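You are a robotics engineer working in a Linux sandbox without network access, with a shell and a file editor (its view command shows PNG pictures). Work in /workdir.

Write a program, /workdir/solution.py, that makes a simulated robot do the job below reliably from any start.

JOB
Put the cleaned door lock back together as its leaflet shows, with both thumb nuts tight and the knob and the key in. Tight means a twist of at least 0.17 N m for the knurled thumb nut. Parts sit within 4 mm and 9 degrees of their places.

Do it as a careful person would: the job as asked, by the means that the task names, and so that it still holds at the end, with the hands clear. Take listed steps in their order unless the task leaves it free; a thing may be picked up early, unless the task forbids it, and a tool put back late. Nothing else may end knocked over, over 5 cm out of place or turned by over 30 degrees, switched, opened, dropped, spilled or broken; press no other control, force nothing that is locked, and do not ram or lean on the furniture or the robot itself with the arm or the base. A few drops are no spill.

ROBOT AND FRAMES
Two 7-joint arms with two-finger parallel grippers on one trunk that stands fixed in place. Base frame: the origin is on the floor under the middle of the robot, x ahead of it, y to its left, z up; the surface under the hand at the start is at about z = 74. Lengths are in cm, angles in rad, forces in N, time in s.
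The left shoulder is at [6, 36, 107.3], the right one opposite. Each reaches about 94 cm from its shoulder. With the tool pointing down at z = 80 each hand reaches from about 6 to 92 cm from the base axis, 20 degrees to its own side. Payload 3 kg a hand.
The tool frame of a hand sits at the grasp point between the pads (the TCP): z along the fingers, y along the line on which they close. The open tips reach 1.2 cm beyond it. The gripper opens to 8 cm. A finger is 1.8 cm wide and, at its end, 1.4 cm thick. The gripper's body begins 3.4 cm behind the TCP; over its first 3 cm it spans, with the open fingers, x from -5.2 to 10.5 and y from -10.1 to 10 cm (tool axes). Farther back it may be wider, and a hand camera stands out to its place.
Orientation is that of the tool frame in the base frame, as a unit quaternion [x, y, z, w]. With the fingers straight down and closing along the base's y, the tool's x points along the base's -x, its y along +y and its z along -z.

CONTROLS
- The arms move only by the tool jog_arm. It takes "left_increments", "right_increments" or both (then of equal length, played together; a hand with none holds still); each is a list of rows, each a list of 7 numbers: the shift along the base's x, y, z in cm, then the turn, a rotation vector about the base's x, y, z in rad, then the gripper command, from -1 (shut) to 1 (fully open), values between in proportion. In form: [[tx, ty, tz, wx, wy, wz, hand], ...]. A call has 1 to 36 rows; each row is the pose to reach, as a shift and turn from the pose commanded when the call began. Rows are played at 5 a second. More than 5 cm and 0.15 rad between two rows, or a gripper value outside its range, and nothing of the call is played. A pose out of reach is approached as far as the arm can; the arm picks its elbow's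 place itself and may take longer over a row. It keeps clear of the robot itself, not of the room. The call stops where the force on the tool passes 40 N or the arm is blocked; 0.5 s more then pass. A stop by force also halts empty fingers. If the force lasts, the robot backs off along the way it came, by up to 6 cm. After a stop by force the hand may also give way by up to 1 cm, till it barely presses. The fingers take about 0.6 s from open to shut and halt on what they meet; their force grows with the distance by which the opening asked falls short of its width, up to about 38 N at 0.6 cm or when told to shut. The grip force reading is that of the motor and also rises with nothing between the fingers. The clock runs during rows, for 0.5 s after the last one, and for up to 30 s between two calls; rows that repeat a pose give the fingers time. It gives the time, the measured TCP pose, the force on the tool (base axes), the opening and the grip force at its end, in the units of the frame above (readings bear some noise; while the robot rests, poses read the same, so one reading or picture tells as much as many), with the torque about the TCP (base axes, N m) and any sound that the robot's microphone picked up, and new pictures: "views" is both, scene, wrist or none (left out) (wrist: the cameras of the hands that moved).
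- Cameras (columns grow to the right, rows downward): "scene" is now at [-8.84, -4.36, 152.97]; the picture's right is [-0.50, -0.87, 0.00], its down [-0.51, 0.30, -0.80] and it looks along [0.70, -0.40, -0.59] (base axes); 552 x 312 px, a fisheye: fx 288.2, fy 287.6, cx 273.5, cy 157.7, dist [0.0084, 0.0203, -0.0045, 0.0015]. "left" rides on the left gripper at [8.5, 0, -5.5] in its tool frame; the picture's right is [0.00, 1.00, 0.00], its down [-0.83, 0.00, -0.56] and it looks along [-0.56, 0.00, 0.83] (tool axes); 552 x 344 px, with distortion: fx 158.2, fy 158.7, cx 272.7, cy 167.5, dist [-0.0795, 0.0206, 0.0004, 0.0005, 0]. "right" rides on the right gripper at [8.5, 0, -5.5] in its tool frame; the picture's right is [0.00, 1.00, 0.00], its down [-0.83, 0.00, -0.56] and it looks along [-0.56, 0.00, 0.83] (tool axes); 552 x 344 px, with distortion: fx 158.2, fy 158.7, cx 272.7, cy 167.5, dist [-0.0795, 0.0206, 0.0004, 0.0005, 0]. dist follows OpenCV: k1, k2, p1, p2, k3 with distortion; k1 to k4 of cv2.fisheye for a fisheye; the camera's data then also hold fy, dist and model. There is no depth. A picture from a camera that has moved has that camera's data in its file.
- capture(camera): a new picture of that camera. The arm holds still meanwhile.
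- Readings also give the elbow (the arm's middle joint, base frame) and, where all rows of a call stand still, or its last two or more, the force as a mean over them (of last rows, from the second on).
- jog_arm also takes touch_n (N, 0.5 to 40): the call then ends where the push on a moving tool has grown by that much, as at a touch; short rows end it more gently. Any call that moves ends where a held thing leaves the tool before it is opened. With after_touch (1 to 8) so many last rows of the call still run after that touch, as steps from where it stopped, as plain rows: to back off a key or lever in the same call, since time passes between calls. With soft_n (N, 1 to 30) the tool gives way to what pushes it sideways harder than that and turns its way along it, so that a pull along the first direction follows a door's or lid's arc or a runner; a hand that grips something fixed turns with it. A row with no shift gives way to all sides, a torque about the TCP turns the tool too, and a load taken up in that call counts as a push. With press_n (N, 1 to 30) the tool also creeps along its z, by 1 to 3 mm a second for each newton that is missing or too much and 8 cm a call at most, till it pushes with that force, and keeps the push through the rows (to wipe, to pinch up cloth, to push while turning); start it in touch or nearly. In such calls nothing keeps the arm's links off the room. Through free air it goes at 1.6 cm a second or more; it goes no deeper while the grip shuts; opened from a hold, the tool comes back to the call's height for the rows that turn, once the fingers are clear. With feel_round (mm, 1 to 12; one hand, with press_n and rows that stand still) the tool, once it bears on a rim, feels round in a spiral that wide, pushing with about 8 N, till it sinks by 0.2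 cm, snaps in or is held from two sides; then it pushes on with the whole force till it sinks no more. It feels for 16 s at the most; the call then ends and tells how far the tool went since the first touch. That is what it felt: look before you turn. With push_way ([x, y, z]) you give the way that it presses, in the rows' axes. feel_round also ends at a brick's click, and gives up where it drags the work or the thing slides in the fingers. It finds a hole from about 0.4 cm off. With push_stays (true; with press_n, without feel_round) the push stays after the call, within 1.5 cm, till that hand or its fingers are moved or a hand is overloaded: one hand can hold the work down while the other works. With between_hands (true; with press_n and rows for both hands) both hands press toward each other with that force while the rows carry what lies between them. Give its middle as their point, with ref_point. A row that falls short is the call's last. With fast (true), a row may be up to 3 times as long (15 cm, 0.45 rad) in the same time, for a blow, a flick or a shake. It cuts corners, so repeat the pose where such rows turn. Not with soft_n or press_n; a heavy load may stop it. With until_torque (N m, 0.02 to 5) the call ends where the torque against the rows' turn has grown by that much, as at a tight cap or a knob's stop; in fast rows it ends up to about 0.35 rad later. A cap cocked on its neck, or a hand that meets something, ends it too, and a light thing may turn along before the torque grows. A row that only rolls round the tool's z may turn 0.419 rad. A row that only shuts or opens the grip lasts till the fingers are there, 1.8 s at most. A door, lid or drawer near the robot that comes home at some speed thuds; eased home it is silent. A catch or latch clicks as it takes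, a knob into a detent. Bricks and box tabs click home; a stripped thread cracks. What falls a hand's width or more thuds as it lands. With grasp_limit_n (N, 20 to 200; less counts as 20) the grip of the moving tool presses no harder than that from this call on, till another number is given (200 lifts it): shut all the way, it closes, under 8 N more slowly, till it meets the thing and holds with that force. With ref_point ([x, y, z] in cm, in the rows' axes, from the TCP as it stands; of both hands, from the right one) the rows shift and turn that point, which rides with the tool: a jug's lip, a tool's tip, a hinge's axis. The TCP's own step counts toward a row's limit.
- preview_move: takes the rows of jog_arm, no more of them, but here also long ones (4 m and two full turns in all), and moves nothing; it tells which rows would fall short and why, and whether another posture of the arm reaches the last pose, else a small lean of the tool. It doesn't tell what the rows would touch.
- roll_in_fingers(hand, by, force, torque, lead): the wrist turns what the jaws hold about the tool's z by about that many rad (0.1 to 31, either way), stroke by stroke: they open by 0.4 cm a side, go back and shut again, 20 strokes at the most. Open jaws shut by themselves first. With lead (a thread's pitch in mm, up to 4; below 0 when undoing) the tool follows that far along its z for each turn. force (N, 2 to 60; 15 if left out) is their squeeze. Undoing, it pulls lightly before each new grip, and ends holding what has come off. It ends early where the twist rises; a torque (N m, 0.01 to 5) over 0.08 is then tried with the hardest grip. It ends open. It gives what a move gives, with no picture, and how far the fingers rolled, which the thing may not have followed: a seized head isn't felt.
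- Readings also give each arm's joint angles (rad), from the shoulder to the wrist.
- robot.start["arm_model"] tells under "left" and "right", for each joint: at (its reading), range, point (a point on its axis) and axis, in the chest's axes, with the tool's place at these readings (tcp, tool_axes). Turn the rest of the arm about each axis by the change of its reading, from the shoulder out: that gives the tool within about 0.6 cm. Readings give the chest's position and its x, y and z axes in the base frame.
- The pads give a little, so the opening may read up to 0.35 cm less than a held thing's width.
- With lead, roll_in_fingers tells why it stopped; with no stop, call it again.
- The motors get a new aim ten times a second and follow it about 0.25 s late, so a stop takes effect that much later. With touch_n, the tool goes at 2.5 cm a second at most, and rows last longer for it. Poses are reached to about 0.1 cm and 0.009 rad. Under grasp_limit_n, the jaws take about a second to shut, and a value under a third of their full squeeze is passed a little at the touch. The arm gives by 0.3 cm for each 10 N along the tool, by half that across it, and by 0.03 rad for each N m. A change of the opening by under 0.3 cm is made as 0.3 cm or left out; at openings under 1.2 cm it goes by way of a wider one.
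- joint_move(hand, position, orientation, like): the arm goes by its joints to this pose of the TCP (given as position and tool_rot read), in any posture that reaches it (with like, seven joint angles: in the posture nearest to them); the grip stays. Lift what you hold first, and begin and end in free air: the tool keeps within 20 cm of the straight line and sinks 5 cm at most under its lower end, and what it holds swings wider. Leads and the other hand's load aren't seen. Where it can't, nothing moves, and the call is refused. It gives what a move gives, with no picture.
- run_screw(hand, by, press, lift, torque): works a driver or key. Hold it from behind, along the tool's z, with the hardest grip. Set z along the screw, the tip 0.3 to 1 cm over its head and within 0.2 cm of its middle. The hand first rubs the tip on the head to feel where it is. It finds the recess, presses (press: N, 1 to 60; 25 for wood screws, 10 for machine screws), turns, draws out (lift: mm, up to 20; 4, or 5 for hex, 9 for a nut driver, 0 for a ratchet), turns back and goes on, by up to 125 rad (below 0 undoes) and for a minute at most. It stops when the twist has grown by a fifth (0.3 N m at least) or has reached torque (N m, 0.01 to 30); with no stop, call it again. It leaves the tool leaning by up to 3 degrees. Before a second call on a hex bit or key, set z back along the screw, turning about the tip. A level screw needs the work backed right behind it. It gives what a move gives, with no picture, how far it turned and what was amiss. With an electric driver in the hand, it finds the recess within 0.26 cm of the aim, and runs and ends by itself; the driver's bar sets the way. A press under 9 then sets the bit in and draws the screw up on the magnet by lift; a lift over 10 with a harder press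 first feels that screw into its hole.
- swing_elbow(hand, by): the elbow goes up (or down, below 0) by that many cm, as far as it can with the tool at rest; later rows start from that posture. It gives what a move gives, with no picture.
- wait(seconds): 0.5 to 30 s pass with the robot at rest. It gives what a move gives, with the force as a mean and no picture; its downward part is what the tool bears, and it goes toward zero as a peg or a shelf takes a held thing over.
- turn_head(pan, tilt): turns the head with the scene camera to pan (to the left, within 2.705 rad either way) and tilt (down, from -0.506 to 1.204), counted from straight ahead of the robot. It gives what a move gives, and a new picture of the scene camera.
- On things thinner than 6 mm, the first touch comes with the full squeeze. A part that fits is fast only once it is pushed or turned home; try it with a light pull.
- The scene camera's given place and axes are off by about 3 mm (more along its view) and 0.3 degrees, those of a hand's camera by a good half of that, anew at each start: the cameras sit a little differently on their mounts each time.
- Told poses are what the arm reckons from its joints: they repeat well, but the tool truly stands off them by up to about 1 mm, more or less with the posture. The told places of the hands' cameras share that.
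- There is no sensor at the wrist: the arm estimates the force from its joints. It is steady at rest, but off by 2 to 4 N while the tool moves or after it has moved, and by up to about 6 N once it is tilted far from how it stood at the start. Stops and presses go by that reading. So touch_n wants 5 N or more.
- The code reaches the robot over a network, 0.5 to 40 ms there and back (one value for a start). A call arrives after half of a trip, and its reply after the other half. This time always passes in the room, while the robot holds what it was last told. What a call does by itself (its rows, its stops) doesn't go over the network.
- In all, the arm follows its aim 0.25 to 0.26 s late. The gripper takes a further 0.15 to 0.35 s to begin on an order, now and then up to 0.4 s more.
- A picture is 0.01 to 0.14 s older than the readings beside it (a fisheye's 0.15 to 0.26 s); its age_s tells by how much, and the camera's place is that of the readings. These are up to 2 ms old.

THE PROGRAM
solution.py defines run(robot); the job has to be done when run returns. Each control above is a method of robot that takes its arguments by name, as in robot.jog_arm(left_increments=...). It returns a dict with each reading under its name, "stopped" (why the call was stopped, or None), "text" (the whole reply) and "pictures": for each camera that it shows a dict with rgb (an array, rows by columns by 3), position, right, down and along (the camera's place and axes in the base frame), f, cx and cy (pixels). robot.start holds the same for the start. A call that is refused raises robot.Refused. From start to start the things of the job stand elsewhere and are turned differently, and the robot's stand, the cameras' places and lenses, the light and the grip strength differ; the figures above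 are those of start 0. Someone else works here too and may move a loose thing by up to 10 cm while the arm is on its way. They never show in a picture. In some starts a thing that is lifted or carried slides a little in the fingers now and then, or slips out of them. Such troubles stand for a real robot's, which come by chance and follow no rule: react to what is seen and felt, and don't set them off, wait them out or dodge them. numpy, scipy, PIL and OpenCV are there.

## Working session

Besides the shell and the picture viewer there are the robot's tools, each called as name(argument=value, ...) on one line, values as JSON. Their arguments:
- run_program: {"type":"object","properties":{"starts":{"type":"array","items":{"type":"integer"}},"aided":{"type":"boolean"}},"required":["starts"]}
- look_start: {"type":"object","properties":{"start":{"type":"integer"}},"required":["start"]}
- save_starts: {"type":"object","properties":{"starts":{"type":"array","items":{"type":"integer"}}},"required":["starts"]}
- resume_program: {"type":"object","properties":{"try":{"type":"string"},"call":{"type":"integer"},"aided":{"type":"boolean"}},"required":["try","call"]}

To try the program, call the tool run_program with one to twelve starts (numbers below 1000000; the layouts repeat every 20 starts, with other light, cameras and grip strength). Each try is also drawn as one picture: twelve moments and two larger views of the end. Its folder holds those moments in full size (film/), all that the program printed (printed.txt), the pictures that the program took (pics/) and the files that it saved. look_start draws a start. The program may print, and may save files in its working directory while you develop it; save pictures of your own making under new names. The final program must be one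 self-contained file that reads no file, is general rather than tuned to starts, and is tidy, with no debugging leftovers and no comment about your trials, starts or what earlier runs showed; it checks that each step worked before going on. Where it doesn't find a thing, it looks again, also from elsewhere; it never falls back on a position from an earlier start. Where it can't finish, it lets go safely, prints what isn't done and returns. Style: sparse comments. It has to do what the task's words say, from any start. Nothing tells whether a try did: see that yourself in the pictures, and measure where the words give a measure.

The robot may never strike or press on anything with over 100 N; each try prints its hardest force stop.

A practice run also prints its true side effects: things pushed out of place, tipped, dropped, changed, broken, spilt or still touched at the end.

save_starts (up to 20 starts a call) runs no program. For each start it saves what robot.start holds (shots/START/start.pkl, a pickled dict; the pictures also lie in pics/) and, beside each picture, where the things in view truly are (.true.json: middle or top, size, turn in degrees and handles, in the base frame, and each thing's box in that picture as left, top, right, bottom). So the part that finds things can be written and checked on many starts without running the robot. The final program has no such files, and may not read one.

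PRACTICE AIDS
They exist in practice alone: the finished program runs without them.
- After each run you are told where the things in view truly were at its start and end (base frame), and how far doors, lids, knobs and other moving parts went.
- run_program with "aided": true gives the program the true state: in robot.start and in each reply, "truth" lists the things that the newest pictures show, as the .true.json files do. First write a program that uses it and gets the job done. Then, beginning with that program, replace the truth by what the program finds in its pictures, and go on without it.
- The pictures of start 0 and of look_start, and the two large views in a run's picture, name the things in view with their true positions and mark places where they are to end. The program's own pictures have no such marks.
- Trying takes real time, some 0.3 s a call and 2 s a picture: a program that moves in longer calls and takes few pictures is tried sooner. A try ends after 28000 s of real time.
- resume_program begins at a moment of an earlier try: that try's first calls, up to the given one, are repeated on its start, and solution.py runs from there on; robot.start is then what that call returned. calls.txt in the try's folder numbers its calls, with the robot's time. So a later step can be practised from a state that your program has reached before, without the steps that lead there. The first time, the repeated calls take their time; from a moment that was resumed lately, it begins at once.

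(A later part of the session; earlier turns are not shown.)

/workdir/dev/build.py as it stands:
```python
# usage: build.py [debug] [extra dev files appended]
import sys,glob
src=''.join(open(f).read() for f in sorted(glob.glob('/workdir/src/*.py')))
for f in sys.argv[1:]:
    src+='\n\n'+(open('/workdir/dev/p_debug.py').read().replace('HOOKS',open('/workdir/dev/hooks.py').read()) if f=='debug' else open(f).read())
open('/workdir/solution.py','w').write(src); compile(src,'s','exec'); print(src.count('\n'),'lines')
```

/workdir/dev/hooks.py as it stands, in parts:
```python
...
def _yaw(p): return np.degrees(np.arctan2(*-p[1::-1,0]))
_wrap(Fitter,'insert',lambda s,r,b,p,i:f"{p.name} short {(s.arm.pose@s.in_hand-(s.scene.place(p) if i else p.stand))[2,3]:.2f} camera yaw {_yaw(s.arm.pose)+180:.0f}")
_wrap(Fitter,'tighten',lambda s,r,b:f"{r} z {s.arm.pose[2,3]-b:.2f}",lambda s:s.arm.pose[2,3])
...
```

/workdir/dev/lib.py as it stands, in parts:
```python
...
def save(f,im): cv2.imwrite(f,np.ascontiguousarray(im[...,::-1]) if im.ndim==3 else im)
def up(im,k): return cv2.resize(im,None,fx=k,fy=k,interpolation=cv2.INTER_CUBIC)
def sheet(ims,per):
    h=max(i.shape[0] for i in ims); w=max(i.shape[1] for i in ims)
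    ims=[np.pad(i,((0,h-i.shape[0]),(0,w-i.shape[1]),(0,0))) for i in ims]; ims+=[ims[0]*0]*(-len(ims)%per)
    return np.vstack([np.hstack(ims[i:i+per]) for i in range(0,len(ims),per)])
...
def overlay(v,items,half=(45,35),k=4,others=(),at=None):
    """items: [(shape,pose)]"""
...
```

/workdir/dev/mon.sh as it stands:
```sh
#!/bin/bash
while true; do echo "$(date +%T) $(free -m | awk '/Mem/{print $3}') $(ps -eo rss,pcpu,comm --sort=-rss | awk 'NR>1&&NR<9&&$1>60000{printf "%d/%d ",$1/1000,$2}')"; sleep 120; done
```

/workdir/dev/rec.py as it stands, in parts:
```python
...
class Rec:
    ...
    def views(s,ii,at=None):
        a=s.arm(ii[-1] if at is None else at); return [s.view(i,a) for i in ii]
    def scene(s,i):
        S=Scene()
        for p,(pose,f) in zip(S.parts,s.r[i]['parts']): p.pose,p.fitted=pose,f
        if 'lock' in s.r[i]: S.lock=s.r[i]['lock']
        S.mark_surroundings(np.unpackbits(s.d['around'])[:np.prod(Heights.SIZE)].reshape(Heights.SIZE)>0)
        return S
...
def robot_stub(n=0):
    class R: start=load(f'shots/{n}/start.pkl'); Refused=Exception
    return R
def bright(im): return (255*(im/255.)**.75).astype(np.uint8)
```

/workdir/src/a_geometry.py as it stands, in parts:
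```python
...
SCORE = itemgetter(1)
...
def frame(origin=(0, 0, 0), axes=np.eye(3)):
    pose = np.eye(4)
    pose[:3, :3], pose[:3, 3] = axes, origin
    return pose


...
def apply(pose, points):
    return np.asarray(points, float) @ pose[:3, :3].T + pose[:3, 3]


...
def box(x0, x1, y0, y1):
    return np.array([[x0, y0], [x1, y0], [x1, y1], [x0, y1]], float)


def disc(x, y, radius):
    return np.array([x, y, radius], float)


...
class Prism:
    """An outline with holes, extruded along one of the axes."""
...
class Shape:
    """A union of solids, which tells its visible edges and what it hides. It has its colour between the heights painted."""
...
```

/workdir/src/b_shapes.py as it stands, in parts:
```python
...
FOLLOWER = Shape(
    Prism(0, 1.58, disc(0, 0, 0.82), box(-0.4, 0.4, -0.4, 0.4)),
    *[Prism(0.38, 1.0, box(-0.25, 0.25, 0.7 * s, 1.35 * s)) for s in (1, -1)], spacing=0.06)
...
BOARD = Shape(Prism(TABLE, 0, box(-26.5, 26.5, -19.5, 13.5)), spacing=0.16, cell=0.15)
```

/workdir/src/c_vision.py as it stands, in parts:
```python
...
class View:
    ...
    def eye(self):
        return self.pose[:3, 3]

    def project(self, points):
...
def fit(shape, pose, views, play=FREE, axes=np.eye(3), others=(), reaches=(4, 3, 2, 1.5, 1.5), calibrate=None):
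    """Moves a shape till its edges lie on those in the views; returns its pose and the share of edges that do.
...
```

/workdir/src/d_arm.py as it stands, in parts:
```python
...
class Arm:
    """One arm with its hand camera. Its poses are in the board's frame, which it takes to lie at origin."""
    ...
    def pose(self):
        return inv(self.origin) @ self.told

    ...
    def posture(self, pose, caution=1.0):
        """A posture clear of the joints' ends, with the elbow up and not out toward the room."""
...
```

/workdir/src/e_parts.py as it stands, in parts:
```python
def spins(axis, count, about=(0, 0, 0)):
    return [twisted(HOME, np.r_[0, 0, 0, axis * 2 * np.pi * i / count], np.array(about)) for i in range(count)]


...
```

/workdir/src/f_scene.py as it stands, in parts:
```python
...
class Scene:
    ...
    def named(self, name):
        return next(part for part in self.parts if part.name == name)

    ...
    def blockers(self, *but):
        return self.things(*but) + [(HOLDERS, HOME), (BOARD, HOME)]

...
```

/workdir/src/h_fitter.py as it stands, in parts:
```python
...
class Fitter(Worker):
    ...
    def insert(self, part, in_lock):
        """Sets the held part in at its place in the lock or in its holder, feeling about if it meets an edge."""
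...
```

```bash
cd /workdir && cat dev/rec.py dev/held.py dev/crop.py dev/x_nut.py dev/body.py; ps aux | grep -E "mon.sh|python" | head; free -m
```

```text
import sys,time; sys.path.insert(0,'dev')
from lib import *
class Rec:
    def __init__(s,name):
        s.dir=sorted(glob.glob(f'runs/*{name}*'))[-1]; s.d=load(s.dir+'/rec.pkl'); s.r=s.d['views']
    def arm(s,i):
        a=FakeArm(s.r[i]['side']); a.origin,a.mount=s.r[i]['origin'],s.r[i]['mount']; return a
    def view(s,i,arm=None):
        r=s.r[i]; pic=dict(r['pic']); pic['rgb']=cv2.imdecode(pic['rgb'],1)
        v=view_of(dict(r,pic=pic),arm or s.arm(i)); v.rec=r; return v
    def views(s,ii,at=None):
        a=s.arm(ii[-1] if at is None else at); return [s.view(i,a) for i in ii]
    def scene(s,i):
        S=Scene()
        for p,(pose,f) in zip(S.parts,s.r[i]['parts']): p.pose,p.fitted=pose,f
        if 'lock' in s.r[i]: S.lock=s.r[i]['lock']
        S.mark_surroundings(np.unpackbits(s.d['around'])[:np.prod(Heights.SIZE)].reshape(Heights.SIZE)>0)
        return S
    def find(s,tag): return [i for i,r in enumerate(s.r) if tag in r['tag']]
def part(S,n): return [p for p in S.parts if p.name.startswith(n)][0]
def robot_stub(n=0):
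    class R: start=load(f'shots/{n}/start.pkl'); Refused=Exception
    return R
def bright(im): return (255*(im/255.)**.75).astype(np.uint8)
from rec import *
# usage: held.py run k hw hh per idx... : held part as last seen (red) and case (cyan)
R=Rec(sys.argv[1]); k=float(sys.argv[2]); w,h,per=map(int,sys.argv[3:6]); ims=[]; P={p.name:p for p in lock_parts()}
for i in map(int,sys.argv[6:]):
    v=R.view(i); r=R.r[i]; nx=R.r[i+1]; p=P[r['held']]; ih=nx['in_hand'] if nx['held']==r['held'] and 'lift' not in nx['tag'] else r['in_hand']
    im=overlay(v,[(p.shape,v.tool@ih)],(w,h),k).copy(); cv2.putText(im,str(i),(3,14),0,.5,(255,0,0),1); ims.append(im)
save('tmp/a.png',sheet(ims,per))
from rec import *
# usage: crop.py run k half_w half_h per idx[@x,y,z]... ; default centre = tool point
R=Rec(sys.argv[1]); k=float(sys.argv[2]); w,h,per=map(int,sys.argv[3:6]); ims=[]
for a in sys.argv[6:]:
    i,*at=a.split('@'); v=R.view(int(i)); p=np.array(eval(at[0]),float) if at else apply(v.tool,[0,0,1.2])
    m=np.clip(v.project(p),[w,h],[551-w,343-h]); im=bright(up(cv2.getRectSubPix(v.rgb,(2*w,2*h),tuple(map(float,m))),k)).copy(); cv2.putText(im,i,(3,14),0,.5,(255,0,0),1); ims.append(im)
save('tmp/a.png',sheet(ims,per))
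import numpy as np
def run(robot):
    def truth():
        T=[t for t in robot.capture(camera='right')['truth'] if 'size' in t]
        n=min((t for t in T if 'nut' in t['name']),key=lambda t:-t['centre'][2])
        c=[t for t in T if t['name'][-5:] in('cover',)][0]
        return (n['yaw']-c['yaw'])%360,c['yaw'],c['centre'][:2]
    r=robot.roll_in_fingers(hand='right',by=30,torque=.12,lead=1.0); print(r['stopped'],truth(),r['right_position'])
    g=r['right_width']/4-1
    def jog(rows,**k):
        r=robot.jog_arm(right_increments=rows,**k)
        if r['stopped'] and 'as much' not in r['stopped'] or 'sound' in r['text'] or 'reach' in r['text']: print(r['stopped'],[l[:100] for l in r['text'].split('\n') if 'sound' in l or 'reach' in l])
        return r
    def spin(a,per,g,**k):
        n=int(np.ceil(abs(a)/per)); return jog([[0,0,0,0,0,-a*(i+1)/n,g] for i in range(n)],**k)
    def hold(g,n=5,z=0,**k): return jog([[0,0,z,0,0,0,g]]*n,**k)
    f=lambda v:' '.join('%d'%round(100*x) for x in v)+' | mean %.3f'%(np.mean(v))
    hold(g,3,1.6)
    for op,d in ((1.5,.4),(1.5,.6),(1.5,.8),(1.0,.8)):
        o=op/4-1; spin(-2.7,.4,o); base=[spin(.15,.15,o)['right_ft_torque'][2] for _ in range(8)]
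        r=jog([[0,0,-.1*i,0,0,0,o] for i in range(1,14)],touch_n=6); z0=r['right_position'][2]; f0=r['right_contact_force'][2]
        r=jog([[0,0,-d*i/4,0,0,0,o] for i in range(1,5)]); rs=[spin(.15,.15,o) for _ in range(10)]
        print(op,d,'z',z0,rs[-1]['right_position'][2],'F',f0,r['right_contact_force'],rs[-1]['right_contact_force'],'base',f(base),'on',f([r['right_ft_torque'][2] for r in rs]))
        jog([[0,0,.4*i,0,0,0,o] for i in range(1,6)]); r=jog([[0,0,0,0,0,0,g]]*3); print('   ',truth())
        r=jog([[0,0,80.4-r['right_position'][2],0,0,0,o]]*2)
    hold(g); spin(-1.5,.4,g); jog([[0,0,-.4*i,0,0,0,g] for i in range(1,5)])
    for lim in (28,200):
        hold(-1,grasp_limit_n=lim); hold(-1,2,-.3); rs=[spin(-.07,.07,-1) for _ in range(8)]; print('undo',lim,f([r['right_ft_torque'][2] for r in rs]),truth()); hold(g); hold(g,2,.3); spin(.56,.4,g)
from rec import *
import re
D=load('runs/022_start0/probe.pkl'); a=Arm(robot_stub(0),'right'); a.origin=np.eye(4); rr=np.r_[42,np.arange(36,12,-1.)]
tab={}
for d in D:
    m=re.search(r'row (\d+): ([^;]*)',d['text']); k=int(m.group(1))-1 if m else 25; why=m.group(2) if m else ''
    c='B' if 'body' in why else 'j'+why[6] if why.startswith('joint') else why[:12]
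    mine=next((i for i,p in enumerate(d['poses']) if a.posture(p) is None),25)
    d['k'],d['c'],d['mine']=k,c,mine
    tab.setdefault((round(np.degrees(d['bearing'])),round(np.degrees(d['yaw']))),[]).append(f"{rr[min(k,24)]:.0f}{c}/{rr[min(mine,24)]:.0f}")
for k,v in tab.items(): print(k,' '.join(v))
pickle.dump(D,open('tmp/probe.pkl','wb'))
agent     5760  0.0  0.1   5392  4236 ?        S    01:17   0:00 bash dev/mon.sh
agent     5788  0.0  0.1   5392  4256 ?        S    01:17   0:00 bash dev/mon.sh
agent     8300  0.0  0.0   4324  2648 ?        S    04:03   0:00 grep -E mon.sh|python
               total        used        free      shared  buff/cache   available
Mem:            3984         333        3568          13         313        3651
Swap:              0           0           0
```

```bash
cd /workdir && grep -n -B3 -A3 "robot's body" runs/015_start53/log.txt | cut -c1-230 | sed -E 's/jog_arm right hand out of reach, approached as far as the arm can//' | head -70; cat > tmp/t.py <<'E'
import sys; sys.path.insert(0,'dev')
from rec import *
a=Arm(robot_stub(0),'right'); print(a.limits.T)
for run,ii in (('015_start48',[66,67,68,69]),('015_start53',None)):
    R=Rec(run); ii=ii or range(len(R.r)-14,len(R.r))
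    for i in ii:
        r=R.r[i]; a.origin=np.eye(4); print(i,r['n'],r['tag'][-14:],r['pose'][:3,3].round(1),r['pose'][:3,2].round(2),r['pose'][:3,0].round(2),r['joints'].round(2),(lambda j:None if j is None else j.round(2))(a.posture(r['pose'],0)))
E
python tmp/t.py
```

```text
230-      others  
231-[728 1303s] inspect v164 second nut 0.97 [ 16.14 -18.26  -0.  ] yaw -26.9 tilt 0.0 true-est [ 0.08  0.01 -0.06] yaw -81 tilt 0 
232-[728 1303s] next_move right second nut cost 0.0 open 4.2 lean 0 -> [  6.   -14.     0.03] yaw 30.0 tilt 0.0 (69s)
233:[730 1341s]    ! : row 17 (row 17: the arm would meet the robot's body; short by 0.5 cm and 0.07 rad) stops so far: 4
234:[731 1342s]    ! : row 1 (row 1: the arm would meet the robot's body; short by 0.5 cm and 0.087 rad) stops so far: 4
235:[732 1343s]    ! : row 1 (row 1: the arm would meet the robot's body; short by 0.5 cm and 0.07 rad) stops so far: 4
236:[733 1343s]    ! : row 1 (row 1: the arm would meet the robot's body; short by 0.7 cm and 0.105 rad) stops so far: 4
237:[734 1344s]    ! : row 1 (row 1: the arm would meet the robot's body; short by 0.7 cm and 0.105 rad) stops so far: 4
238:[735 1345s]    ! : row 1 (row 1: the arm would meet the robot's body; short by 0.7 cm and 0.105 rad) stops so far: 4
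239:[736 1346s]    ! : row 1 (row 1: the arm would meet the robot's body; short by 0.5 cm and 0.035 rad) stops so far: 4
240:[737 1346s]    ! : row 1 (row 1: the arm would meet the robot's body; short by 1.0 cm and 0.052 rad) stops so far: 4
241:[738 1347s]    ! : row 1 (row 1: the arm would meet the robot's body; short by 1.5 cm and 0.087 rad) stops so far: 4
242:[739 1348s]    ! : row 1 (row 1: the arm would meet the robot's body; short by 1.9 cm and 0.105 rad) stops so far: 4
243:[740 1348s]    ! : row 1 (row 1: the arm would meet the robot's body; short by 2.4 cm and 0.14 rad) stops so far: 4
244:[741 1349s]    ! : row 1 (row 1: the arm would meet the robot's body; short by 1.5 cm and 0.087 rad) stops so far: 4
245:[742 1350s]    ! : row 1 (row 1: the arm would meet the robot's body; short by 1.7 cm and 0.087 rad) stops so far: 4
246:[743 1351s]    ! : row 1 (row 1: the arm would meet the robot's body; short by 1.9 cm and 0.105 rad) stops so far: 4
247:[744 1351s]    ! : row 1 (row 1: the arm would meet the robot's body; short by 2.2 cm and 0.122 rad) stops so far: 4
248:[745 1352s]    ! : row 1 (row 1: the arm would meet the robot's body; short by 2.4 cm and 0.14 rad) stops so far: 4
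249:[746 1353s]    ! : row 1 (row 1: the arm would meet the robot's body; short by 1.8 cm and 0.105 rad) stops so far: 4
250:[747 1354s]    ! : row 1 (row 1: the arm would meet the robot's body; short by 1.8 cm and 0.105 rad) stops so far: 4
251:[749 1354s]    ! : row 1 (row 1: the arm would meet the robot's body; short by 1.3 cm and 0.07 rad) stops so far: 4
252:[750 1355s]    ! : row 1 (row 1: the arm would meet the robot's body; short by 1.3 cm and 0.07 rad) stops so far: 4
253:[751 1356s]    ! : row 1 (row 1: the arm would meet the robot's body; short by 2.0 cm and 0.105 rad) stops so far: 4
254:[752 1356s]    ! : row 1 (row 1: the arm would meet the robot's body; short by 1.8 cm and 0.105 rad) stops so far: 4
255:[753 1357s]    ! : row 1 (row 1: the arm would meet the robot's body; short by 1.8 cm and 0.105 rad) stops so far: 4
256:[754 1358s]    ! : row 1 (row 1: the arm would meet the robot's body; short by 0.2 cm and 0.122 rad) stops so far: 4
257:[755 1359s]    ! : row 1 (row 1: the arm would meet the robot's body; short by 0.2 cm and 0.122 rad) stops so far: 4
258:[756 1359s]    ! : row 1 (row 1: the arm would meet the robot's body; short by 0.2 cm and 0.122 rad) stops so far: 4
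259:[757 1360s]    ! : row 1 (row 1: the arm would meet the robot's body; short by 0.2 cm and 0.122 rad) stops so far: 4
260:[758 1361s]    ! : row 1 (row 1: the arm would meet the robot's body; short by 0.2 cm and 0.122 rad) stops so far: 4
261:[759 1362s]    ! : row 1 (row 1: the arm would meet the robot's body; short by 0.2 cm and 0.122 rad) stops so far: 4
262-[760 1362s] Traceback (most recent call last):
263-  File "solution.py", line 1881, in run
264-    try: _run(_Robot(robot))
[[-2.862 -1.728 -2.862  0.105 -2.862 -0.576 -3.648]
 [ 2.862  1.728  2.862  3.037  2.862  3.124  2.077]]
66 220  [ 38.5 -33.1  83.8] [-0.    0.01 -1.  ] [0.   1.   0.01] [ 0.2  -0.08 -0.12  2.95 -0.01  0.27  1.67] [ 0.09 -0.08  0.    2.95  0.02  0.27  1.64]
67 224  [ 36.1 -42.7  83.8] [-0.  0. -1.] [-0.87  0.5   0.  ] [ 0.16 -0.13 -0.44  3.   -0.2   0.26  0.43] [-0.22 -0.12  0.    3.01  0.02  0.26  0.29]
68 233 /grip [ 33.5 -31.   78.7] [ 0.26 -0.31 -0.91] [ 0.58 -0.71  0.41] [ 0.7   0.13 -0.53  2.89 -1.8   0.31 -0.31] [ 0.15  0.11  0.    2.9  -1.8   0.37 -0.33]
69 238 ift/check_hold [ 34.1 -31.8  78.3] [ 0.26 -0.32 -0.91] [ 0.57 -0.71  0.41] [ 0.68  0.16 -0.54  2.87 -1.83  0.29 -0.28] [ 0.12  0.13  0.    2.88 -1.83  0.37 -0.32]
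154 665  [40.9 -8.7 83.9] [ 0.   -0.01 -1.  ] [-1.    0.01 -0.  ] [ 0.86  0.17 -0.18  2.58  0.05  0.39  0.64] [ 0.66  0.17  0.    2.59 -0.03  0.39  0.7 ]
155 667  [40.9  8.1 83.9] [-0.   -0.01 -1.  ] [-1.    0.01 -0.  ] [ 0.99  0.42 -0.09  2.17  0.05  0.56  0.87] [ 0.9   0.42  0.    2.17 -0.01  0.57  0.92]
156 669  [33.9 -0.3 83.9] [ 0.   -0.01 -1.  ] [-1.    0.01 -0.  ] [ 1.01  0.19 -0.09  2.55  0.03  0.41  0.9 ] [ 0.91  0.19  0.    2.55 -0.02  0.41  0.93]
157 672 /grip [33.9 -0.3 78.5] [ 0.   -0.01 -1.  ] [-0.85 -0.53  0.  ] [ 0.95  0.35 -0.03  2.53  0.02  0.27  0.34] [ 0.91  0.35  0.    2.53 -0.02  0.27  0.37]
158 677 ift/check_hold [33.9 -0.3 78. ] [ 0.   -0.01 -1.  ] [-0.85 -0.53  0.  ] [ 0.94  0.37 -0.03  2.52  0.02  0.26  0.34] [ 0.91  0.37  0.    2.52 -0.03  0.26  0.37]
159 680 ert/check_hold [48.5 -1.8 81.9] [ 0.   -0.01 -1.  ] [-0.97  0.24 -0.  ] [ 0.9   0.44 -0.2   2.22  0.16  0.5   0.81] [ 0.68  0.43  0.    2.23 -0.02  0.49  0.94]
160 682 ert/check_hold [48.5 -1.8 79.7] [-0.   -0.01 -1.  ] [-0.97  0.24 -0.  ] [ 0.88  0.49 -0.19  2.22  0.18  0.46  0.8 ] [ 0.68  0.48  0.    2.22 -0.02  0.45  0.93]
161 718 /verify [52.2  5.2 84. ] [-0.  0. -1.] [-1.    0.01  0.  ] [ 0.87  0.55 -0.14  1.95  0.12  0.66  0.65] [0.73 0.54 0.   1.95 0.   0.65 0.73]
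162 720 /verify [52.1 -8.8 83.9] [-0.  0. -1.] [-1.    0.01  0.  ] [ 0.72  0.36 -0.18  2.27  0.13  0.52  0.45] [0.53 0.36 0.   2.27 0.01 0.51 0.53]
163 722 /verify [59.3 -3.8 83.9] [ 0.  0. -1.] [-0.5   0.87  0.  ] [ 0.9   0.58 -0.37  1.93  0.32  0.68  1.39] [0.54 0.55 0.   1.94 0.   0.65 1.59]
164 724  [ 40.4 -24.4  83.8] [ 0. -0. -1.] [-0.5   0.87 -0.  ] [ 0.87  0.   -0.55  2.84  0.    0.29  1.38] [ 0.32  0.    0.    2.84 -0.01  0.29  1.38]
165 726  [ 32.8 -19.5  83.9] [ 0.  0. -1.] [-0.86  0.5   0.  ] [ 0.92 -0.12 -0.43  2.99 -0.18  0.26  1.2 ] [ 0.55 -0.11  0.    2.99  0.01  0.26  1.07]
166 728  [ 36.6 -31.   83.9] [ 0.  0. -1.] [-1.  0.  0.] [ 0.82 -0.15 -0.77  2.99 -0.38  0.28  0.42] [ 0.16 -0.12  0.    3.    0.02  0.26  0.15]
167 748 /grip [ 31.  -24.   83.6] [ 0.01 -0.04 -1.  ] [ 0.83 -0.56  0.03] [ 1.31 -0.29 -1.12  3.03 -0.93  0.38 -1.46] [ 0.42 -0.18  0.    3.1  -0.18  0.24 -1.96]
```

```bash
cd /workdir && for r in 018 019 020 021; do echo == $r; cut -c1-330 runs/${r}_start57/printed.txt | head -24; done; ls dev
```

```text
== 018
the twist at the wrist rose to the torque asked for (189.0, -88.0, [48.1, -6.8])
LIMIT 21 2.32 20.0 [0.7, 0.1, -1.7]
[-1.3, -1.8, 5.0]
1 7 -15 16 25 | mean 0.068 (189.0, -88.0, [48.1, -6.8]) dz -0.13 Fz 6.6
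13 15 6 11 8 | mean 0.106 (189.0, -88.0, [48.1, -6.8]) dz -0.15 Fz 4.6
-2 6 3 18 21 | mean 0.092 (189.0, -88.0, [48.1, -6.8]) dz -0.12 Fz 4.8
18 3 3 -5 2 | mean 0.042 (188.0, -88.0, [48.1, -6.8]) dz -0.14 Fz 3.6
LIMIT 28 2.3 26.5 [0.9, 3.9, 0.0]
[-1.7, -0.3, 7.4]
29 17 21 10 4 | mean 0.162 (188.0, -88.0, [48.0, -6.8]) dz -0.12 Fz 6.5
3 -6 25 33 39 | mean 0.188 (185.0, -88.0, [48.0, -6.8]) dz -0.19 Fz 4.4
29 8 2 9 11 | mean 0.118 (184.0, -88.0, [48.0, -6.8]) dz -0.19 Fz 4.4
7 15 2 11 16 | mean 0.102 (185.0, -89.0, [48.0, -6.8]) dz -0.19 Fz 4.3
LIMIT 200 2.27 41.0 [0.0, 0.3, -0.2]
[-2.4, -2.4, 9.0]
4 12 25 34 33 | mean 0.216 (182.0, -89.0, [48.0, -6.8]) dz -0.05 Fz 6.0
45 35 23 31 28 | mean 0.324 (178.0, -89.0, [48.0, -6.8]) dz -0.12 Fz 5.6
24 9 8 11 7 | mean 0.118 (177.0, -89.0, [48.0, -6.8]) dz -0.19 Fz 5.1
11 21 45 33 36 | mean 0.292 (176.0, -92.0, [47.7, -6.8]) dz -0.21 Fz 3.9
== 019
the twist at the wrist rose to the torque asked for (193.0, -88.0, [48.1, -6.8]) 1.075
slow 19.7 (187.0, -88.0, [48.1, -6.8])
 loose (210.0, -88.0, [48.1, -6.8])
mid 19.8 (187.0, -88.0, [48.1, -6.8])
 loose (210.0, -88.0, [48.1, -6.8])
fast 20.3 (186.0, -89.0, [48.1, -6.8])
 loose (211.0, -89.0, [48.1, -6.8])
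fast press 19.4 (187.0, -89.0, [48.1, -6.8])
 loose (211.0, -89.0, [48.1, -6.8])
[2.32, 2.32, 2.27, 2.27, 2.3, 2.32, 2.35, 2.32, 2.32, 2.3, 2.27, 2.3]
stopped in row 10 (right hand): the force on the tool changed by as much as was asked; the commanded pose now lies on the row's line, as far along as the tool got []
[-6.7, -6.0, 28.7] -0.010000000000005116
top 0.1 [0.7, -11.6, 30.4] [-0.19, 0.66, 0.2] (173.0, -89.0, [48.1, -6.6])
== 020
the twist at the wrist rose to the torque asked for (193.0, -88.0, [48.1, -6.8]) [48.61, -1.7, 78.78]
1.5 12 z 79.82 79.84 F [2.5, -3.9, 13.4] base 7 1 -1 0 12 1 0 -1 | mean 0.024 on -2 4 5 1 -2 -5 -3 10 | mean 0.010
    (185.0, -88.0, [48.1, -6.8])
1.5 18 z 79.85 79.83 F [0.3, -5.9, 19.7] base 9 3 -6 -4 -1 -8 -5 11 | mean -0.001 on 8 4 16 -7 9 2 0 3 | mean 0.044
    (180.0, -88.0, [48.1, -6.7])
1.5 24 z 79.84 79.84 F [0.1, -5.6, 24.2] base -1 -5 12 -2 -8 1 4 -2 | mean -0.001 on 15 10 22 22 18 1 15 11 | mean 0.142
    (175.0, -89.0, [48.1, -6.6])
1.5 30 z 79.85 79.83 F [-4.5, -5.9, 30.6] base -1 -4 5 -8 1 -3 3 5 | mean -0.002 on 8 36 24 22 26 9 14 22 | mean 0.201
    (170.0, -89.0, [48.2, -6.5])
stopped in row 2 (right hand): the force on the tool passed its limit at 44 N (the readings are from after the stop); the commanded pose is now the measured one []
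1.95 30 z 79.82 79.81 F [4.8, -4.5, 26.9] base 1 15 8 -4 2 -10 7 10 | mean 0.036 on 11 14 7 20 -2 -2 3 -5 | mean 0.058
    (170.0, -89.0, [48.3, -6.4])
== 021
the twist at the wrist rose to the torque asked for (193.0, -88.0, [48.1, -6.8]) [48.61, -1.7, 78.78]
1.5 0.4 z 79.85 79.81 F 0.0 [-0.3, -2.7, 9.1] [2.8, -3.2, 9.6] base 10 11 0 8 12 5 -4 5 | mean 0.059 on -1 -8 -2 -7 -3 7 4 -15 -1 0 | mean -0.026
    (192.0, -88.0, [48.1, -6.8])
1.5 0.6 z 79.84 79.85 F 1.1 [-3.8, -3.4, 14.9] [3.3, -4.6, 13.1] base 0 -5 -8 -19 -1 -6 5 -17 | mean -0.064 on 8 18 6 19 8 -1 6 4 13 -7 | mean 0.074
    (182.0, -88.0, [48.0, -6.7])
1.5 0.8 z 79.85 79.82 F 0.5 [-4.1, -5.9, 18.7] [1.3, -3.6, 16.2] base -7 3 -12 -5 -13 0 8 -7 | mean -0.041 on 16 11 16 17 23 -5 -9 -4 -11 10 | mean 0.064
    (176.0, -88.0, [48.1, -6.7])
1.0 0.8 z 79.84 79.86 F -0.2 [-5.0, -3.9, 18.1] [3.8, -5.5, 16.7] base -3 -6 -3 -8 -3 -3 -9 7 | mean -0.035 on -3 5 15 4 0 16 10 10 31 25 | mean 0.113
    (173.0, -88.0, [48.0, -6.5])
undo 28 -7 1 -2 -22 -19 -16 -9 -13 | mean -0.109 (174.0, -89.0, [48.1, -6.6])
undo 200 -13 -11 -18 -36 -43 -32 -32 -13 | mean -0.247 (187.0, -89.0, [48.1, -6.7])
arms.py
base.py
body.py
build.py
cov.py
crop.py
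data.py
held.py
hooks.py
lay.py
lg.sh
lib.py
m_case.py
m_case2.py
m_knob.py
m_parts.py
meas.py
mkscenes.py
mon.sh
ov.py
p_collect.py
p_debug.py
p_hand.py
p_leaf.py
p_tour.py
rec.py
slides.py
stat.py
sub.py
t10.py
t11.py
t12.py
t2.py
t3.py
t4.py
t5.py
t6.py
t7.py
t8.py
t9.py
t_cal.py
t_col.py
t_fit.py
t_ik.py
tab.py
tlie.py
tplan.py
util.py
v1.py
v10.py
v2.py
v3.py
v4.py
v5.py
v6.py
v7.py
v8.py
v9.py
why.py
x_body.py
x_nut.py
```

```bash
cd /workdir && for r in 41 45 48 51 53 57; do echo "== $r"; grep -E "\] (step|insert|verify|check_hold TROUBLE|grip TROUBLE|lift TROUBLE)" runs/015_start$r/log.txt | sed -E 's/^\[[0-9]+ [0-9]+s\] //; s/ F \[.*//; s/step touch /T/; s/step down /d/; s/ camera yaw/ cy/; s/verify v[0-9]+ [a-z]+ (ok|BAD).*/\1;/; s/check_hold TROUBLE the [a-z ]+ (has slid|is not).*/SLID/; s/insert TROUBLE.*/X;/; s/insert //; s/short //' | tr '\n' ' ' | fold -w 4000; echo; done
```

```text
== 41
d0.01 T2.11 d0.12 dead bolt 0.03 cy 180  ok; d0.12 brass lever -0.00 cy 180  ok; T0.29 copper lever 0.17 cy 180  ok; d0.04 T0.69 T1.63 T1.58 d0.20 latch 0.08 cy 180  ok; d0.11 follower -0.01 cy 255  ok; d0.07 spring -0.05 cy 180  ok; T0.34 cover 0.19 cy 137  ok; grip TROUBLE the first nut isn't where it was d-0.01 d0.19 first nut 0.56 cy 180  ok; T0.23 second nut 0.60 cy 211  ok; d0.13 key 0.01 cy 179  ok; d0.10 knob -0.02 cy 178  ok; 
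== 45
grip TROUBLE the dead bolt isn't where it was d0.08 dead bolt -0.02 cy 0  ok; T0.71 T1.17 T1.16 T1.21 d0.22 brass lever 0.10 cy 181  ok; d0.28 copper lever 0.15 cy 181  ok; T1.32 T1.10 T1.65 T0.33 latch 0.21 cy 181  ok; d-0.03 T0.21 d0.10 follower -0.02 cy 270  ok; d0.17 knob 0.05 cy 315  T1.25 T1.22 T1.30 T1.28 T1.27 T1.20 T1.35 X; T0.32 SLID lift TROUBLE the spring has slid in the fingers d0.01 SLID lift TROUBLE the spring has slid in the fingers d0.02 SLID lift TROUBLE the spring has slid in the fingers d-0.02 SLID lift TROUBLE the spring has slid in the fingers d-0.02 SLID X; d0.06 SLID lift TROUBLE the spring has slid in the fingers d0.03 T1.28 T1.26 T0.88 T0.88 T0.85 T0.79 T0.93 X; d0.02 T0.57 T0.59 SLID X; d-0.01 T1.64 T1.66 T1.65 X; T0.52 SLID lift TROUBLE the spring has slid in the fingers d0.03 T1.64 T1.64 T1.63 T1.67 T1.65 T1.62 T1.64 X; T0.55 
== 48
d0.15 dead bolt 0.04 cy 180  ok; d0.14 brass lever 0.02 cy 180  ok; T0.31 copper lever 0.19 cy 180  ok; d0.13 latch 0.01 cy 180  ok; d-0.03 d0.10 follower -0.02 cy 255  ok; grip TROUBLE the spring isn't where it was T1.55 SLID X; d-0.02 T0.38 spring 0.26 cy 359  ok; T0.87 T0.37 cover 0.20 cy 136  ok; d0.20 first nut 0.57 cy 270  ok; T0.26 second nut 0.63 cy 179  ok; d0.12 key 0.00 cy 180  ok; d-0.01 T0.93 d0.16 knob 0.04 cy 40  BAD; T1.12 d0.18 knob 0.06 cy 188  ok; 
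== 51
T2.10 T2.11 d0.12 dead bolt 0.01 cy 180  ok; T1.18 d0.19 brass lever 0.06 cy 180  ok; T0.34 copper lever 0.21 cy 180  ok; d0.11 latch -0.01 cy 180  ok; d-0.03 d0.11 follower -0.01 cy 270  ok; d0.03 spring -0.09 cy 180  ok; d0.23 cover 0.04 cy 138  ok; T0.40 first nut 0.77 cy 316  ok; d0.02 T0.21 second nut 0.58 cy 181  ok; d0.12 key 0.00 cy 181  ok; d0.16 knob 0.04 cy 181  BAD; T2.64 T2.61 T2.61 T2.64 T2.62 T2.64 T2.62 T2.61 T2.59 T2.62 T2.62 T2.61 T2.62 T2.62 T2.61 T2.65 T2.61 T2.63 T2.60 T2.62 T2.57 X; T2.66 T2.67 T2.63 T2.66 T2.65 T2.67 T2.63 X; d0.03 T2.79 T2.79 T2.78 T2.77 T2.79 T2.81 T2.77 T2.80 T2.77 T2.79 T2.80 T2.77 T2.79 T2.77 T2.76 T2.59 T2.63 T2.65 T2.63 T2.62 T2.61 X; T2.62 T2.60 T2.59 T2.56 T2.55 T2.48 T2.43 X; d-0.03 T2.98 T2.98 T2.98 T2.95 T2.94 T2.97 T2.98 T3.01 T2.99 T2.96 T2.97 T2.97 T2.98 T2.98 T2.96 T2.95 T2.94 T2.95 T2.99 T2.99 T2.96 X; T2.95 T2.93 T2.99 T2.98 T2.97 T2.91 T2.97 X; d0.14 T0.31 knob 0.19 cy 93  ok; 
== 53
T0.09 dead bolt -0.03 cy 180  ok; d0.17 brass lever 0.05 cy 180  ok; X; d0.05 d0.19 copper lever 0.07 cy 180  ok; T0.91 T0.94 T1.31 T0.33 latch 0.21 cy 180  ok; T0.33 follower 0.21 cy 270  ok; grip TROUBLE the fingers didn't get down to the spring grip TROUBLE the fingers didn't get down to the spring d0.02 T0.63 T0.63 T0.99 T0.42 spring 0.30 cy 179  ok; T0.77 T0.46 T1.06 T0.92 T0.84 T0.70 T0.82 X; d-0.00 T1.05 T1.01 T1.03 T0.90 T0.90 T1.12 T1.12 X; d-0.02 T0.99 T0.35 cover 0.18 cy 317  ok; T0.20 first nut 0.57 cy 256  ok; 
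== 57
X; T2.16 d0.13 dead bolt 0.01 cy 359  ok; d0.18 brass lever 0.06 cy 180  ok; d0.26 copper lever 0.15 cy 180  ok; grip TROUBLE the latch isn't where it was T0.30 latch 0.18 cy 180  ok; d0.13 follower 0.01 cy 255  ok; SLID lift TROUBLE the spring has slid in the fingers d0.02 T0.38 spring 0.26 cy 0  ok; d0.21 cover 0.01 cy 139  ok; T0.23 first nut 0.60 cy 182  ok; d-0.01 SLID X; d-0.02 T0.20 second nut 0.57 cy 182  ok; T2.04 T2.06 T2.03 T2.05 T2.03 T2.07 T2.08 X; T1.87 T1.86 T1.70 T1.69 SLID X; T0.48 T2.00 T2.04 T2.08 T2.08 T2.05 T2.05 d0.09 key -0.03 cy 182  ok; T1.28 T1.31 T1.25 T2.65 T1.27 T1.23 T1.27 T2.71 T1.23 T2.72 T2.70 T1.24 T1.26 T1.27 T1.19 T1.22 T1.27 T1.19 T2.88 T2.89 T2.88 X; T2.72 d0.27 knob 0.15 cy 170  d0.08 knob -0.04 cy 187  ok; 
```

```bash
cd /workdir && grep -l -i "feel" runs/*/calls.txt runs/*/log.txt 2>/dev/null | head; grep -h -i -E "feel|felt" runs/01[0-4]*/log.txt | cut -c1-400 | head -20; tail -5 runs/021_start57/calls.txt | cut -c1-300; grep -h roll runs/019_start57/calls.txt | tail -2 | cut -c1-400; grep -rn "rolled" dev/*.py | head
```

```text
539 988.1 s jog_arm
540 988.1 s capture
541 990.9 s jog_arm
542 991.9 s jog_arm
543 992.8 s jog_arm
409 842.6 s roll_in_fingers
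410 868.0 s roll_in_fingers
```

```bash
cd /workdir && python dev/build.py >/dev/null; cat dev/lib.py | head -50; grep -h -E "(inspect|verify) v[0-9]+ fol" runs/015_start*/log.txt | cut -c1-170; for r in 41 45 48 51 53 57; do grep -E "(inspect|verify) v[0-9]+ fol" runs/015_start$r/log.txt | sed -E "s/.*(inspect|verify) v([0-9]+).*/('$r',\2,'\1'),/"; done | tr -d '\n'
```

```text
import glob,os
_d=os.path.dirname(os.path.abspath(__file__))
for _f in sorted(glob.glob(_d+'/../src/*.py')): exec(compile(open(_f).read(),_f,'exec'))
import pickle
def load(f): return pickle.load(open(f,'rb'))
def save(f,im): cv2.imwrite(f,np.ascontiguousarray(im[...,::-1]) if im.ndim==3 else im)
def up(im,k): return cv2.resize(im,None,fx=k,fy=k,interpolation=cv2.INTER_CUBIC)
def sheet(ims,per):
    h=max(i.shape[0] for i in ims); w=max(i.shape[1] for i in ims)
    ims=[np.pad(i,((0,h-i.shape[0]),(0,w-i.shape[1]),(0,0))) for i in ims]; ims+=[ims[0]*0]*(-len(ims)%per)
    return np.vstack([np.hstack(ims[i:i+per]) for i in range(0,len(ims),per)])
np.set_printoptions(precision=3,suppress=True,linewidth=160)
class FakeArm:
    def __init__(s,side='right'): s.mount=np.eye(4); s.side=side; s.origin=np.eye(4)
def view_of(rec,arm):
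    arm.told=rec['pose'] if 'pose' in rec else frame(rec['p'],rec['R']); arm.width=rec['w']
    v=View(rec['pic'],arm); v.truth=rec.get('truth'); return v
def overlay(v,items,half=(45,35),k=4,others=(),at=None):
    """items: [(shape,pose)]"""
    m=np.round(v.project(apply(items[0][1],items[0][0].centre) if at is None else at)); m=np.clip(m,0,[551,343])
    im=up(cv2.getRectSubPix(v.rgb,(2*half[0],2*half[1]),(m[0]+.5,m[1]+.5)),k); im=(255*(im/255.)**.75).astype(np.uint8)
    for (shape,pose),c in zip(items,[(255,0,0),(0,255,255),(255,0,255),(0,255,0)]*5):
        pts,_=v.outline(shape,pose,[o for o in list(others)+list(items) if o[1] is not pose])
        for p in v.project(apply(pose,pts))[::2]:
            cv2.circle(im,tuple(np.int32(((p-m-.5+np.array(half))*k-.5+k/2-k/2)*16)),9,c,-1,cv2.LINE_AA,4)
    return im
def show(pose):
    z=pose[:3,2]; return f"{pose[:3,3]} yaw {np.degrees(np.arctan2(pose[1,0],pose[0,0])):.1f} tilt {np.degrees(angle(z,Z)):.1f}"
def bright(im): return (255*(im/255.)**.75).astype(np.uint8)
[265 469s] inspect v70 follower 0.94 [-18.1   -9.06  -0.  ] yaw 33.5 tilt 0.0 true-est [-0.05  0.07  0.05] yaw -147 tilt 0 
[293 516s] verify v77 fol ok 0.55/0.55[0 .06 0](0 0 0) true-est [0.07 0.19 0.05] yaw 179 tilt 0 lock 0.48 [-.12 -.09 0](0 0 0) case te [.01 .12] 0
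[291 501s] inspect v78 follower 0.83 [ 27.36 -13.25  -0.04] yaw 112.8 tilt 90.9 true-est [ 0.01 -0.01 -0.05] yaw -71 tilt 90 
[334 588s] inspect v89 follower 0.93 [  6.57 -14.85   0.8 ] yaw -14.1 tilt 87.4 true-est [-0.06 -0.1   0.05] yaw -8 tilt 90 
[359 638s] inspect v94 follower 0.94 [  6.02 -14.2   -0.  ] yaw -61.6 tilt 0.0 true-est [ 0.   -0.06  0.  ] yaw -63 tilt 180 
[386 682s] verify v101 fol ok 0.47/0.49[.03 -.03 0](0 0 2) true-est [ 0.02 -0.01 -0.  ] yaw -1 tilt 180 lock 0.43 [0 .19 0](0 0 0) case te [-.05 -.04] 0
[224 433s] inspect v65 follower 1.03 [ 25.3  -13.65  -0.  ] yaw 159.4 tilt 0.0 true-est [-0.07  0.    0.03] yaw 160 tilt 0 
[258 502s] inspect v70 follower 1.07 [  6.2  -11.04  -0.  ] yaw -91.0 tilt 0.0 true-est [-0.08 -0.04  0.03] yaw -91 tilt 0 
[290 552s] verify v77 fol ok 0.55/0.55[.04 0 0](0 0 1) true-est [-0.05  0.04  0.03] yaw 0 tilt 0 lock 0.49 [0 -.01 0](0 0 0) case te [-.10 .02] 0
[219 373s] inspect v59 follower 1.05 [12.99  6.8  -0.  ] yaw 94.1 tilt 0.0 true-est [-0.1  -0.03  0.06] yaw 94 tilt 0 
[242 414s] inspect v64 follower 1.02 [ -6.03 -10.72  -0.  ] yaw -109.1 tilt 0.0 true-est [-0.08 -0.01  0.06] yaw -109 tilt 0 
[271 459s] verify v71 fol ok 0.57/0.58[-.04 .01 0](0 0 2) true-est [-0.12 -0.01  0.06] yaw 1 tilt 0 lock 0.52 [-.05 .06 0](0 0 0) case te [-.07 .01] 0
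[280 488s] inspect v75 follower 1.03 [ 4.67 -8.65  0.  ] yaw 136.4 tilt 0.0 true-est [ 0.1  -0.06 -0.  ] yaw 135 tilt 0 
[307 530s] verify v82 fol ok 0.53/0.53[-.03 .01 0](0 0 -1) true-est [ 0.01 -0.02 -0.  ] yaw -1 tilt 0 lock 0.54 [-.04 -.13 0](0 0 0) case te [.07 0] 0
[260 483s] inspect v78 follower 0.98 [  2.63 -19.19  -0.  ] yaw 102.8 tilt 0.0 true-est [ 0.1  -0.1   0.02] yaw -77 tilt 0 
[288 525s] verify v85 fol ok 0.47/0.48[-.04 .04 0](0 0 0) true-est [ 0.06 -0.06  0.02] yaw 179 tilt 0 lock 0.46 [-.04 -.09 0](0 0 0) case te [.10 -.10] 0
('41',70,'inspect'),('41',77,'verify'),('45',78,'inspect'),('45',89,'inspect'),('45',94,'inspect'),('45',101,'verify'),('48',65,'inspect'),('48',70,'inspect'),('48',77,'verify'),('51',59,'inspect'),('51',64,'inspect'),('51',71,'verify'),('53',75,'inspect'),('53',82,'verify'),('57',78,'inspect'),('57',85,'verify'),
```

```bash
cd /workdir && cat > dev/t_flip.py <<'E'
from rec import *
L=[('41',70,0),('41',77,0),('45',78,2),('45',89,2),('45',94,1),('45',101,1),('48',65,0),('48',70,0),('48',77,0),('51',59,0),('51',64,0),('51',71,0),('53',75,0),('53',82,0),('57',78,0),('57',85,0)]
ims=[]
for run,i,fl in L:
    R=Rec('015_start'+run); V=R.views([i,i+1,i+2]); S=R.scene(i+3); p=S.named('follower'); pose=p.pose
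    out=[]
    for f in spins(X,2,FOLLOWER.centre):
        best=max((fit(FOLLOWER,pose@f@frame(d),V,others=S.blockers(p),reaches=(2.5,1.5,1.5)) for d in (0*Z,.1*Z,-.1*Z)),key=SCORE); out.append(best)
    print(run,i,fl,'%.3f %.3f'%(out[0][1],out[1][1]),[round(float(apply(o[0],FOLLOWER.centre)[2]),2) for o in out])
    if run=='45' or (run,i) in (('48',70),('53',75)):
        ims+=[overlay(v,[(FOLLOWER,pose)],(22,20),5) for v in V[:3]]+[bright(up(cv2.getRectSubPix(v.rgb,(44,40),tuple(map(float,v.project(apply(pose,FOLLOWER.centre))))),5)) for v in V[:3]]
save('tmp/a.png',sheet(ims,6))
E
python dev/t_flip.py
```

```text
41 70 0 0.555 0.491 [0.77, 0.78]
41 77 0 0.547 0.520 [1.19, 1.19]
45 78 2 0.479 0.394 [-0.04, -0.05]
45 89 2 0.498 0.625 [0.84, 0.82]
45 94 1 0.523 0.559 [0.76, 0.76]
45 101 1 0.494 0.486 [1.19, 1.19]
48 65 0 0.670 0.585 [0.76, 0.75]
48 70 0 0.645 0.585 [0.77, 0.76]
48 77 0 0.552 0.537 [1.19, 1.15]
51 59 0 0.637 0.572 [0.78, 0.78]
51 64 0 0.667 0.589 [0.78, 0.78]
51 71 0 0.570 0.560 [1.19, 1.2]
53 75 0 0.609 0.540 [0.8, 0.81]
53 82 0 0.534 0.522 [1.2, 1.2]
57 78 0 0.576 0.508 [0.79, 0.77]
57 85 0 0.476 0.459 [1.17, 1.17]
```

View /workdir/tmp/a.png

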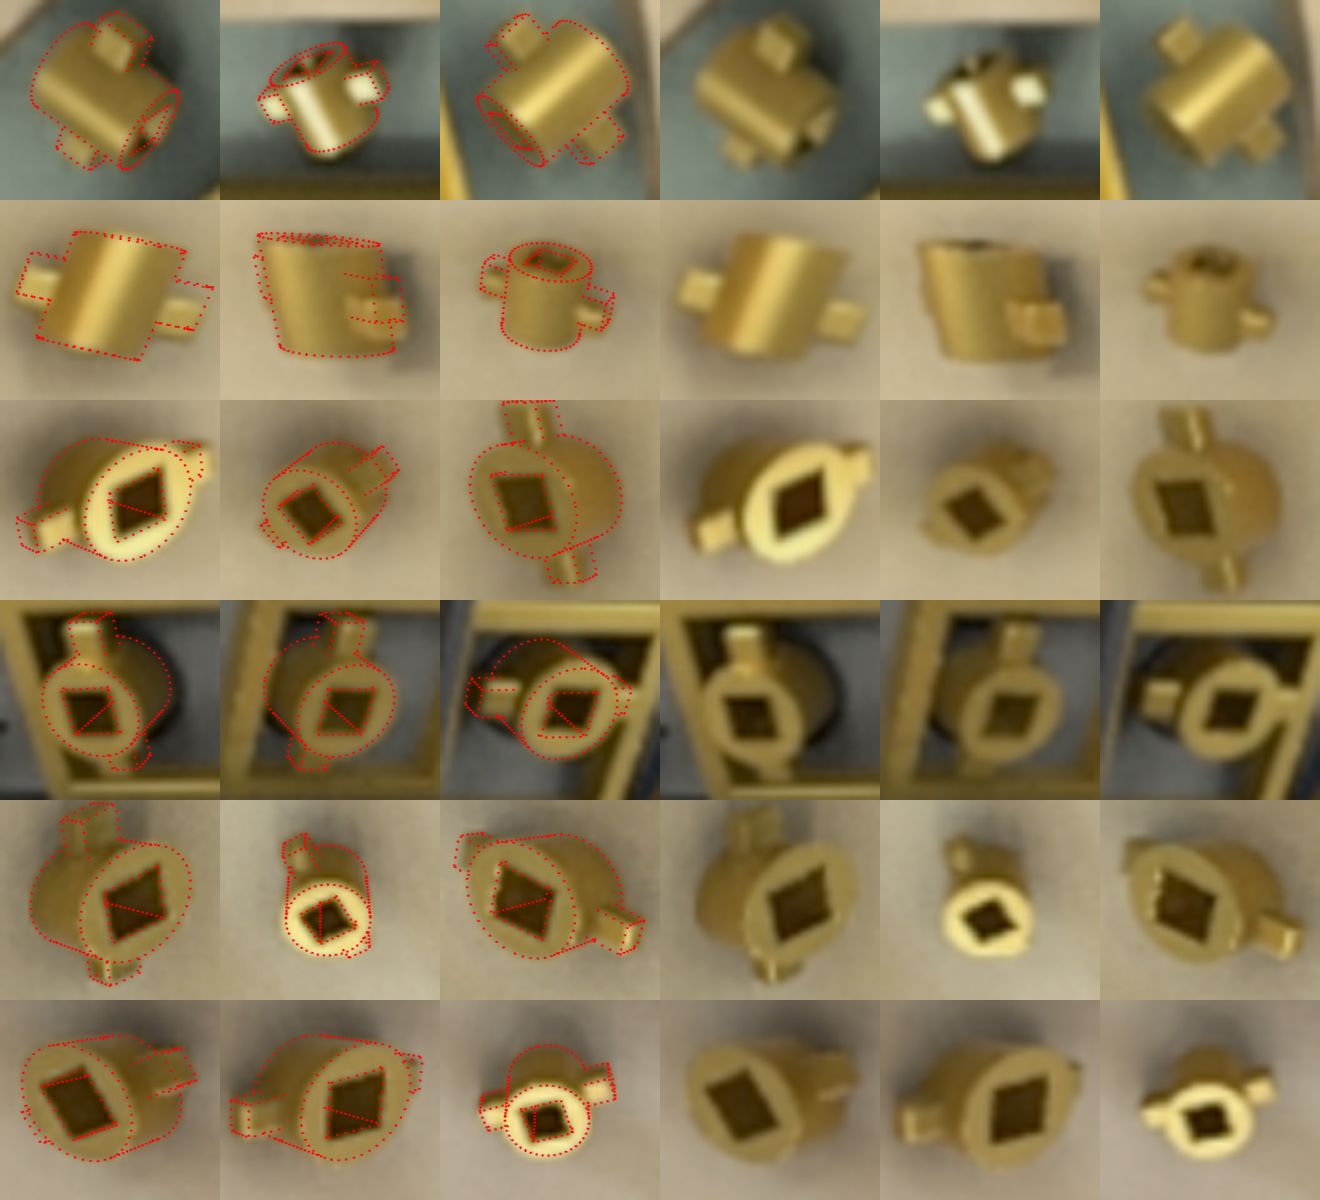

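```bash
cd /workdir && cat > tmp/t.py <<'E'
import sys; sys.path.insert(0,'dev')
from rec import *
L=[('41',70,0),('45',78,0),('45',89,1),('45',94,1),('48',65,0),('48',70,0),('51',59,0),('53',75,0),('57',78,0)]
D=[]
for run,i,fl in L:
    R=Rec('015_start'+run); V=R.views([i,i+1,i+2]); S=R.scene(i+3); p=S.named('follower'); D.append((V,p.pose@spins(X,2,FOLLOWER.centre)[fl],[b for b in S.blockers(p) if b[0] is BOARD]))
def score(z0,z1,w,e):
    F=Shape(Prism(0,1.58,disc(0,0,.82),box(-.4,.4,-.4,.4)),*[Prism(z0,z1,box(-w,w,.7*s,e*s)) for s in (1,-1)],spacing=.06)
    s=np.array([[fit(F,pose@f,V,others=o,reaches=(2.5,1.5,1.5))[1] for f in spins(X,2,F.centre)] for V,pose,o in D])
    print(z0,z1,w,e,'%.3f'%s[:,0].mean(),(s[:,0]-s[:,1]).round(2),flush=True)
for a in [(.38,1,.25,1.35),(.42,.95,.25,1.35),(.38,.92,.25,1.35),(.38,.95,.21,1.35),(.38,.95,.21,1.3),(.42,.92,.21,1.3),(.34,.92,.21,1.3),(.38,.86,.21,1.3)]: score(*a)
E
python tmp/t.py
```

```text
0.38 1 0.25 1.35 0.595 [0.07 0.08 0.13 0.04 0.09 0.06 0.06 0.07 0.07]
0.42 0.95 0.25 1.35 0.605 [0.08 0.11 0.14 0.05 0.09 0.07 0.07 0.07 0.07]
0.38 0.92 0.25 1.35 0.609 [0.09 0.13 0.14 0.06 0.11 0.09 0.08 0.08 0.09]
0.38 0.95 0.21 1.35 0.595 [0.08 0.12 0.14 0.03 0.09 0.08 0.04 0.05 0.08]
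0.38 0.95 0.21 1.3 0.578 [0.07 0.12 0.13 0.01 0.04 0.07 0.03 0.05 0.06]
0.42 0.92 0.21 1.3 0.572 [0.06 0.1  0.11 0.01 0.03 0.05 0.02 0.04 0.05]
0.34 0.92 0.21 1.3 0.580 [0.08 0.14 0.12 0.02 0.05 0.07 0.03 0.05 0.07]
0.38 0.86 0.21 1.3 0.567 [ 0.06  0.1   0.09 -0.    0.02  0.04  0.03  0.04  0.06]
```

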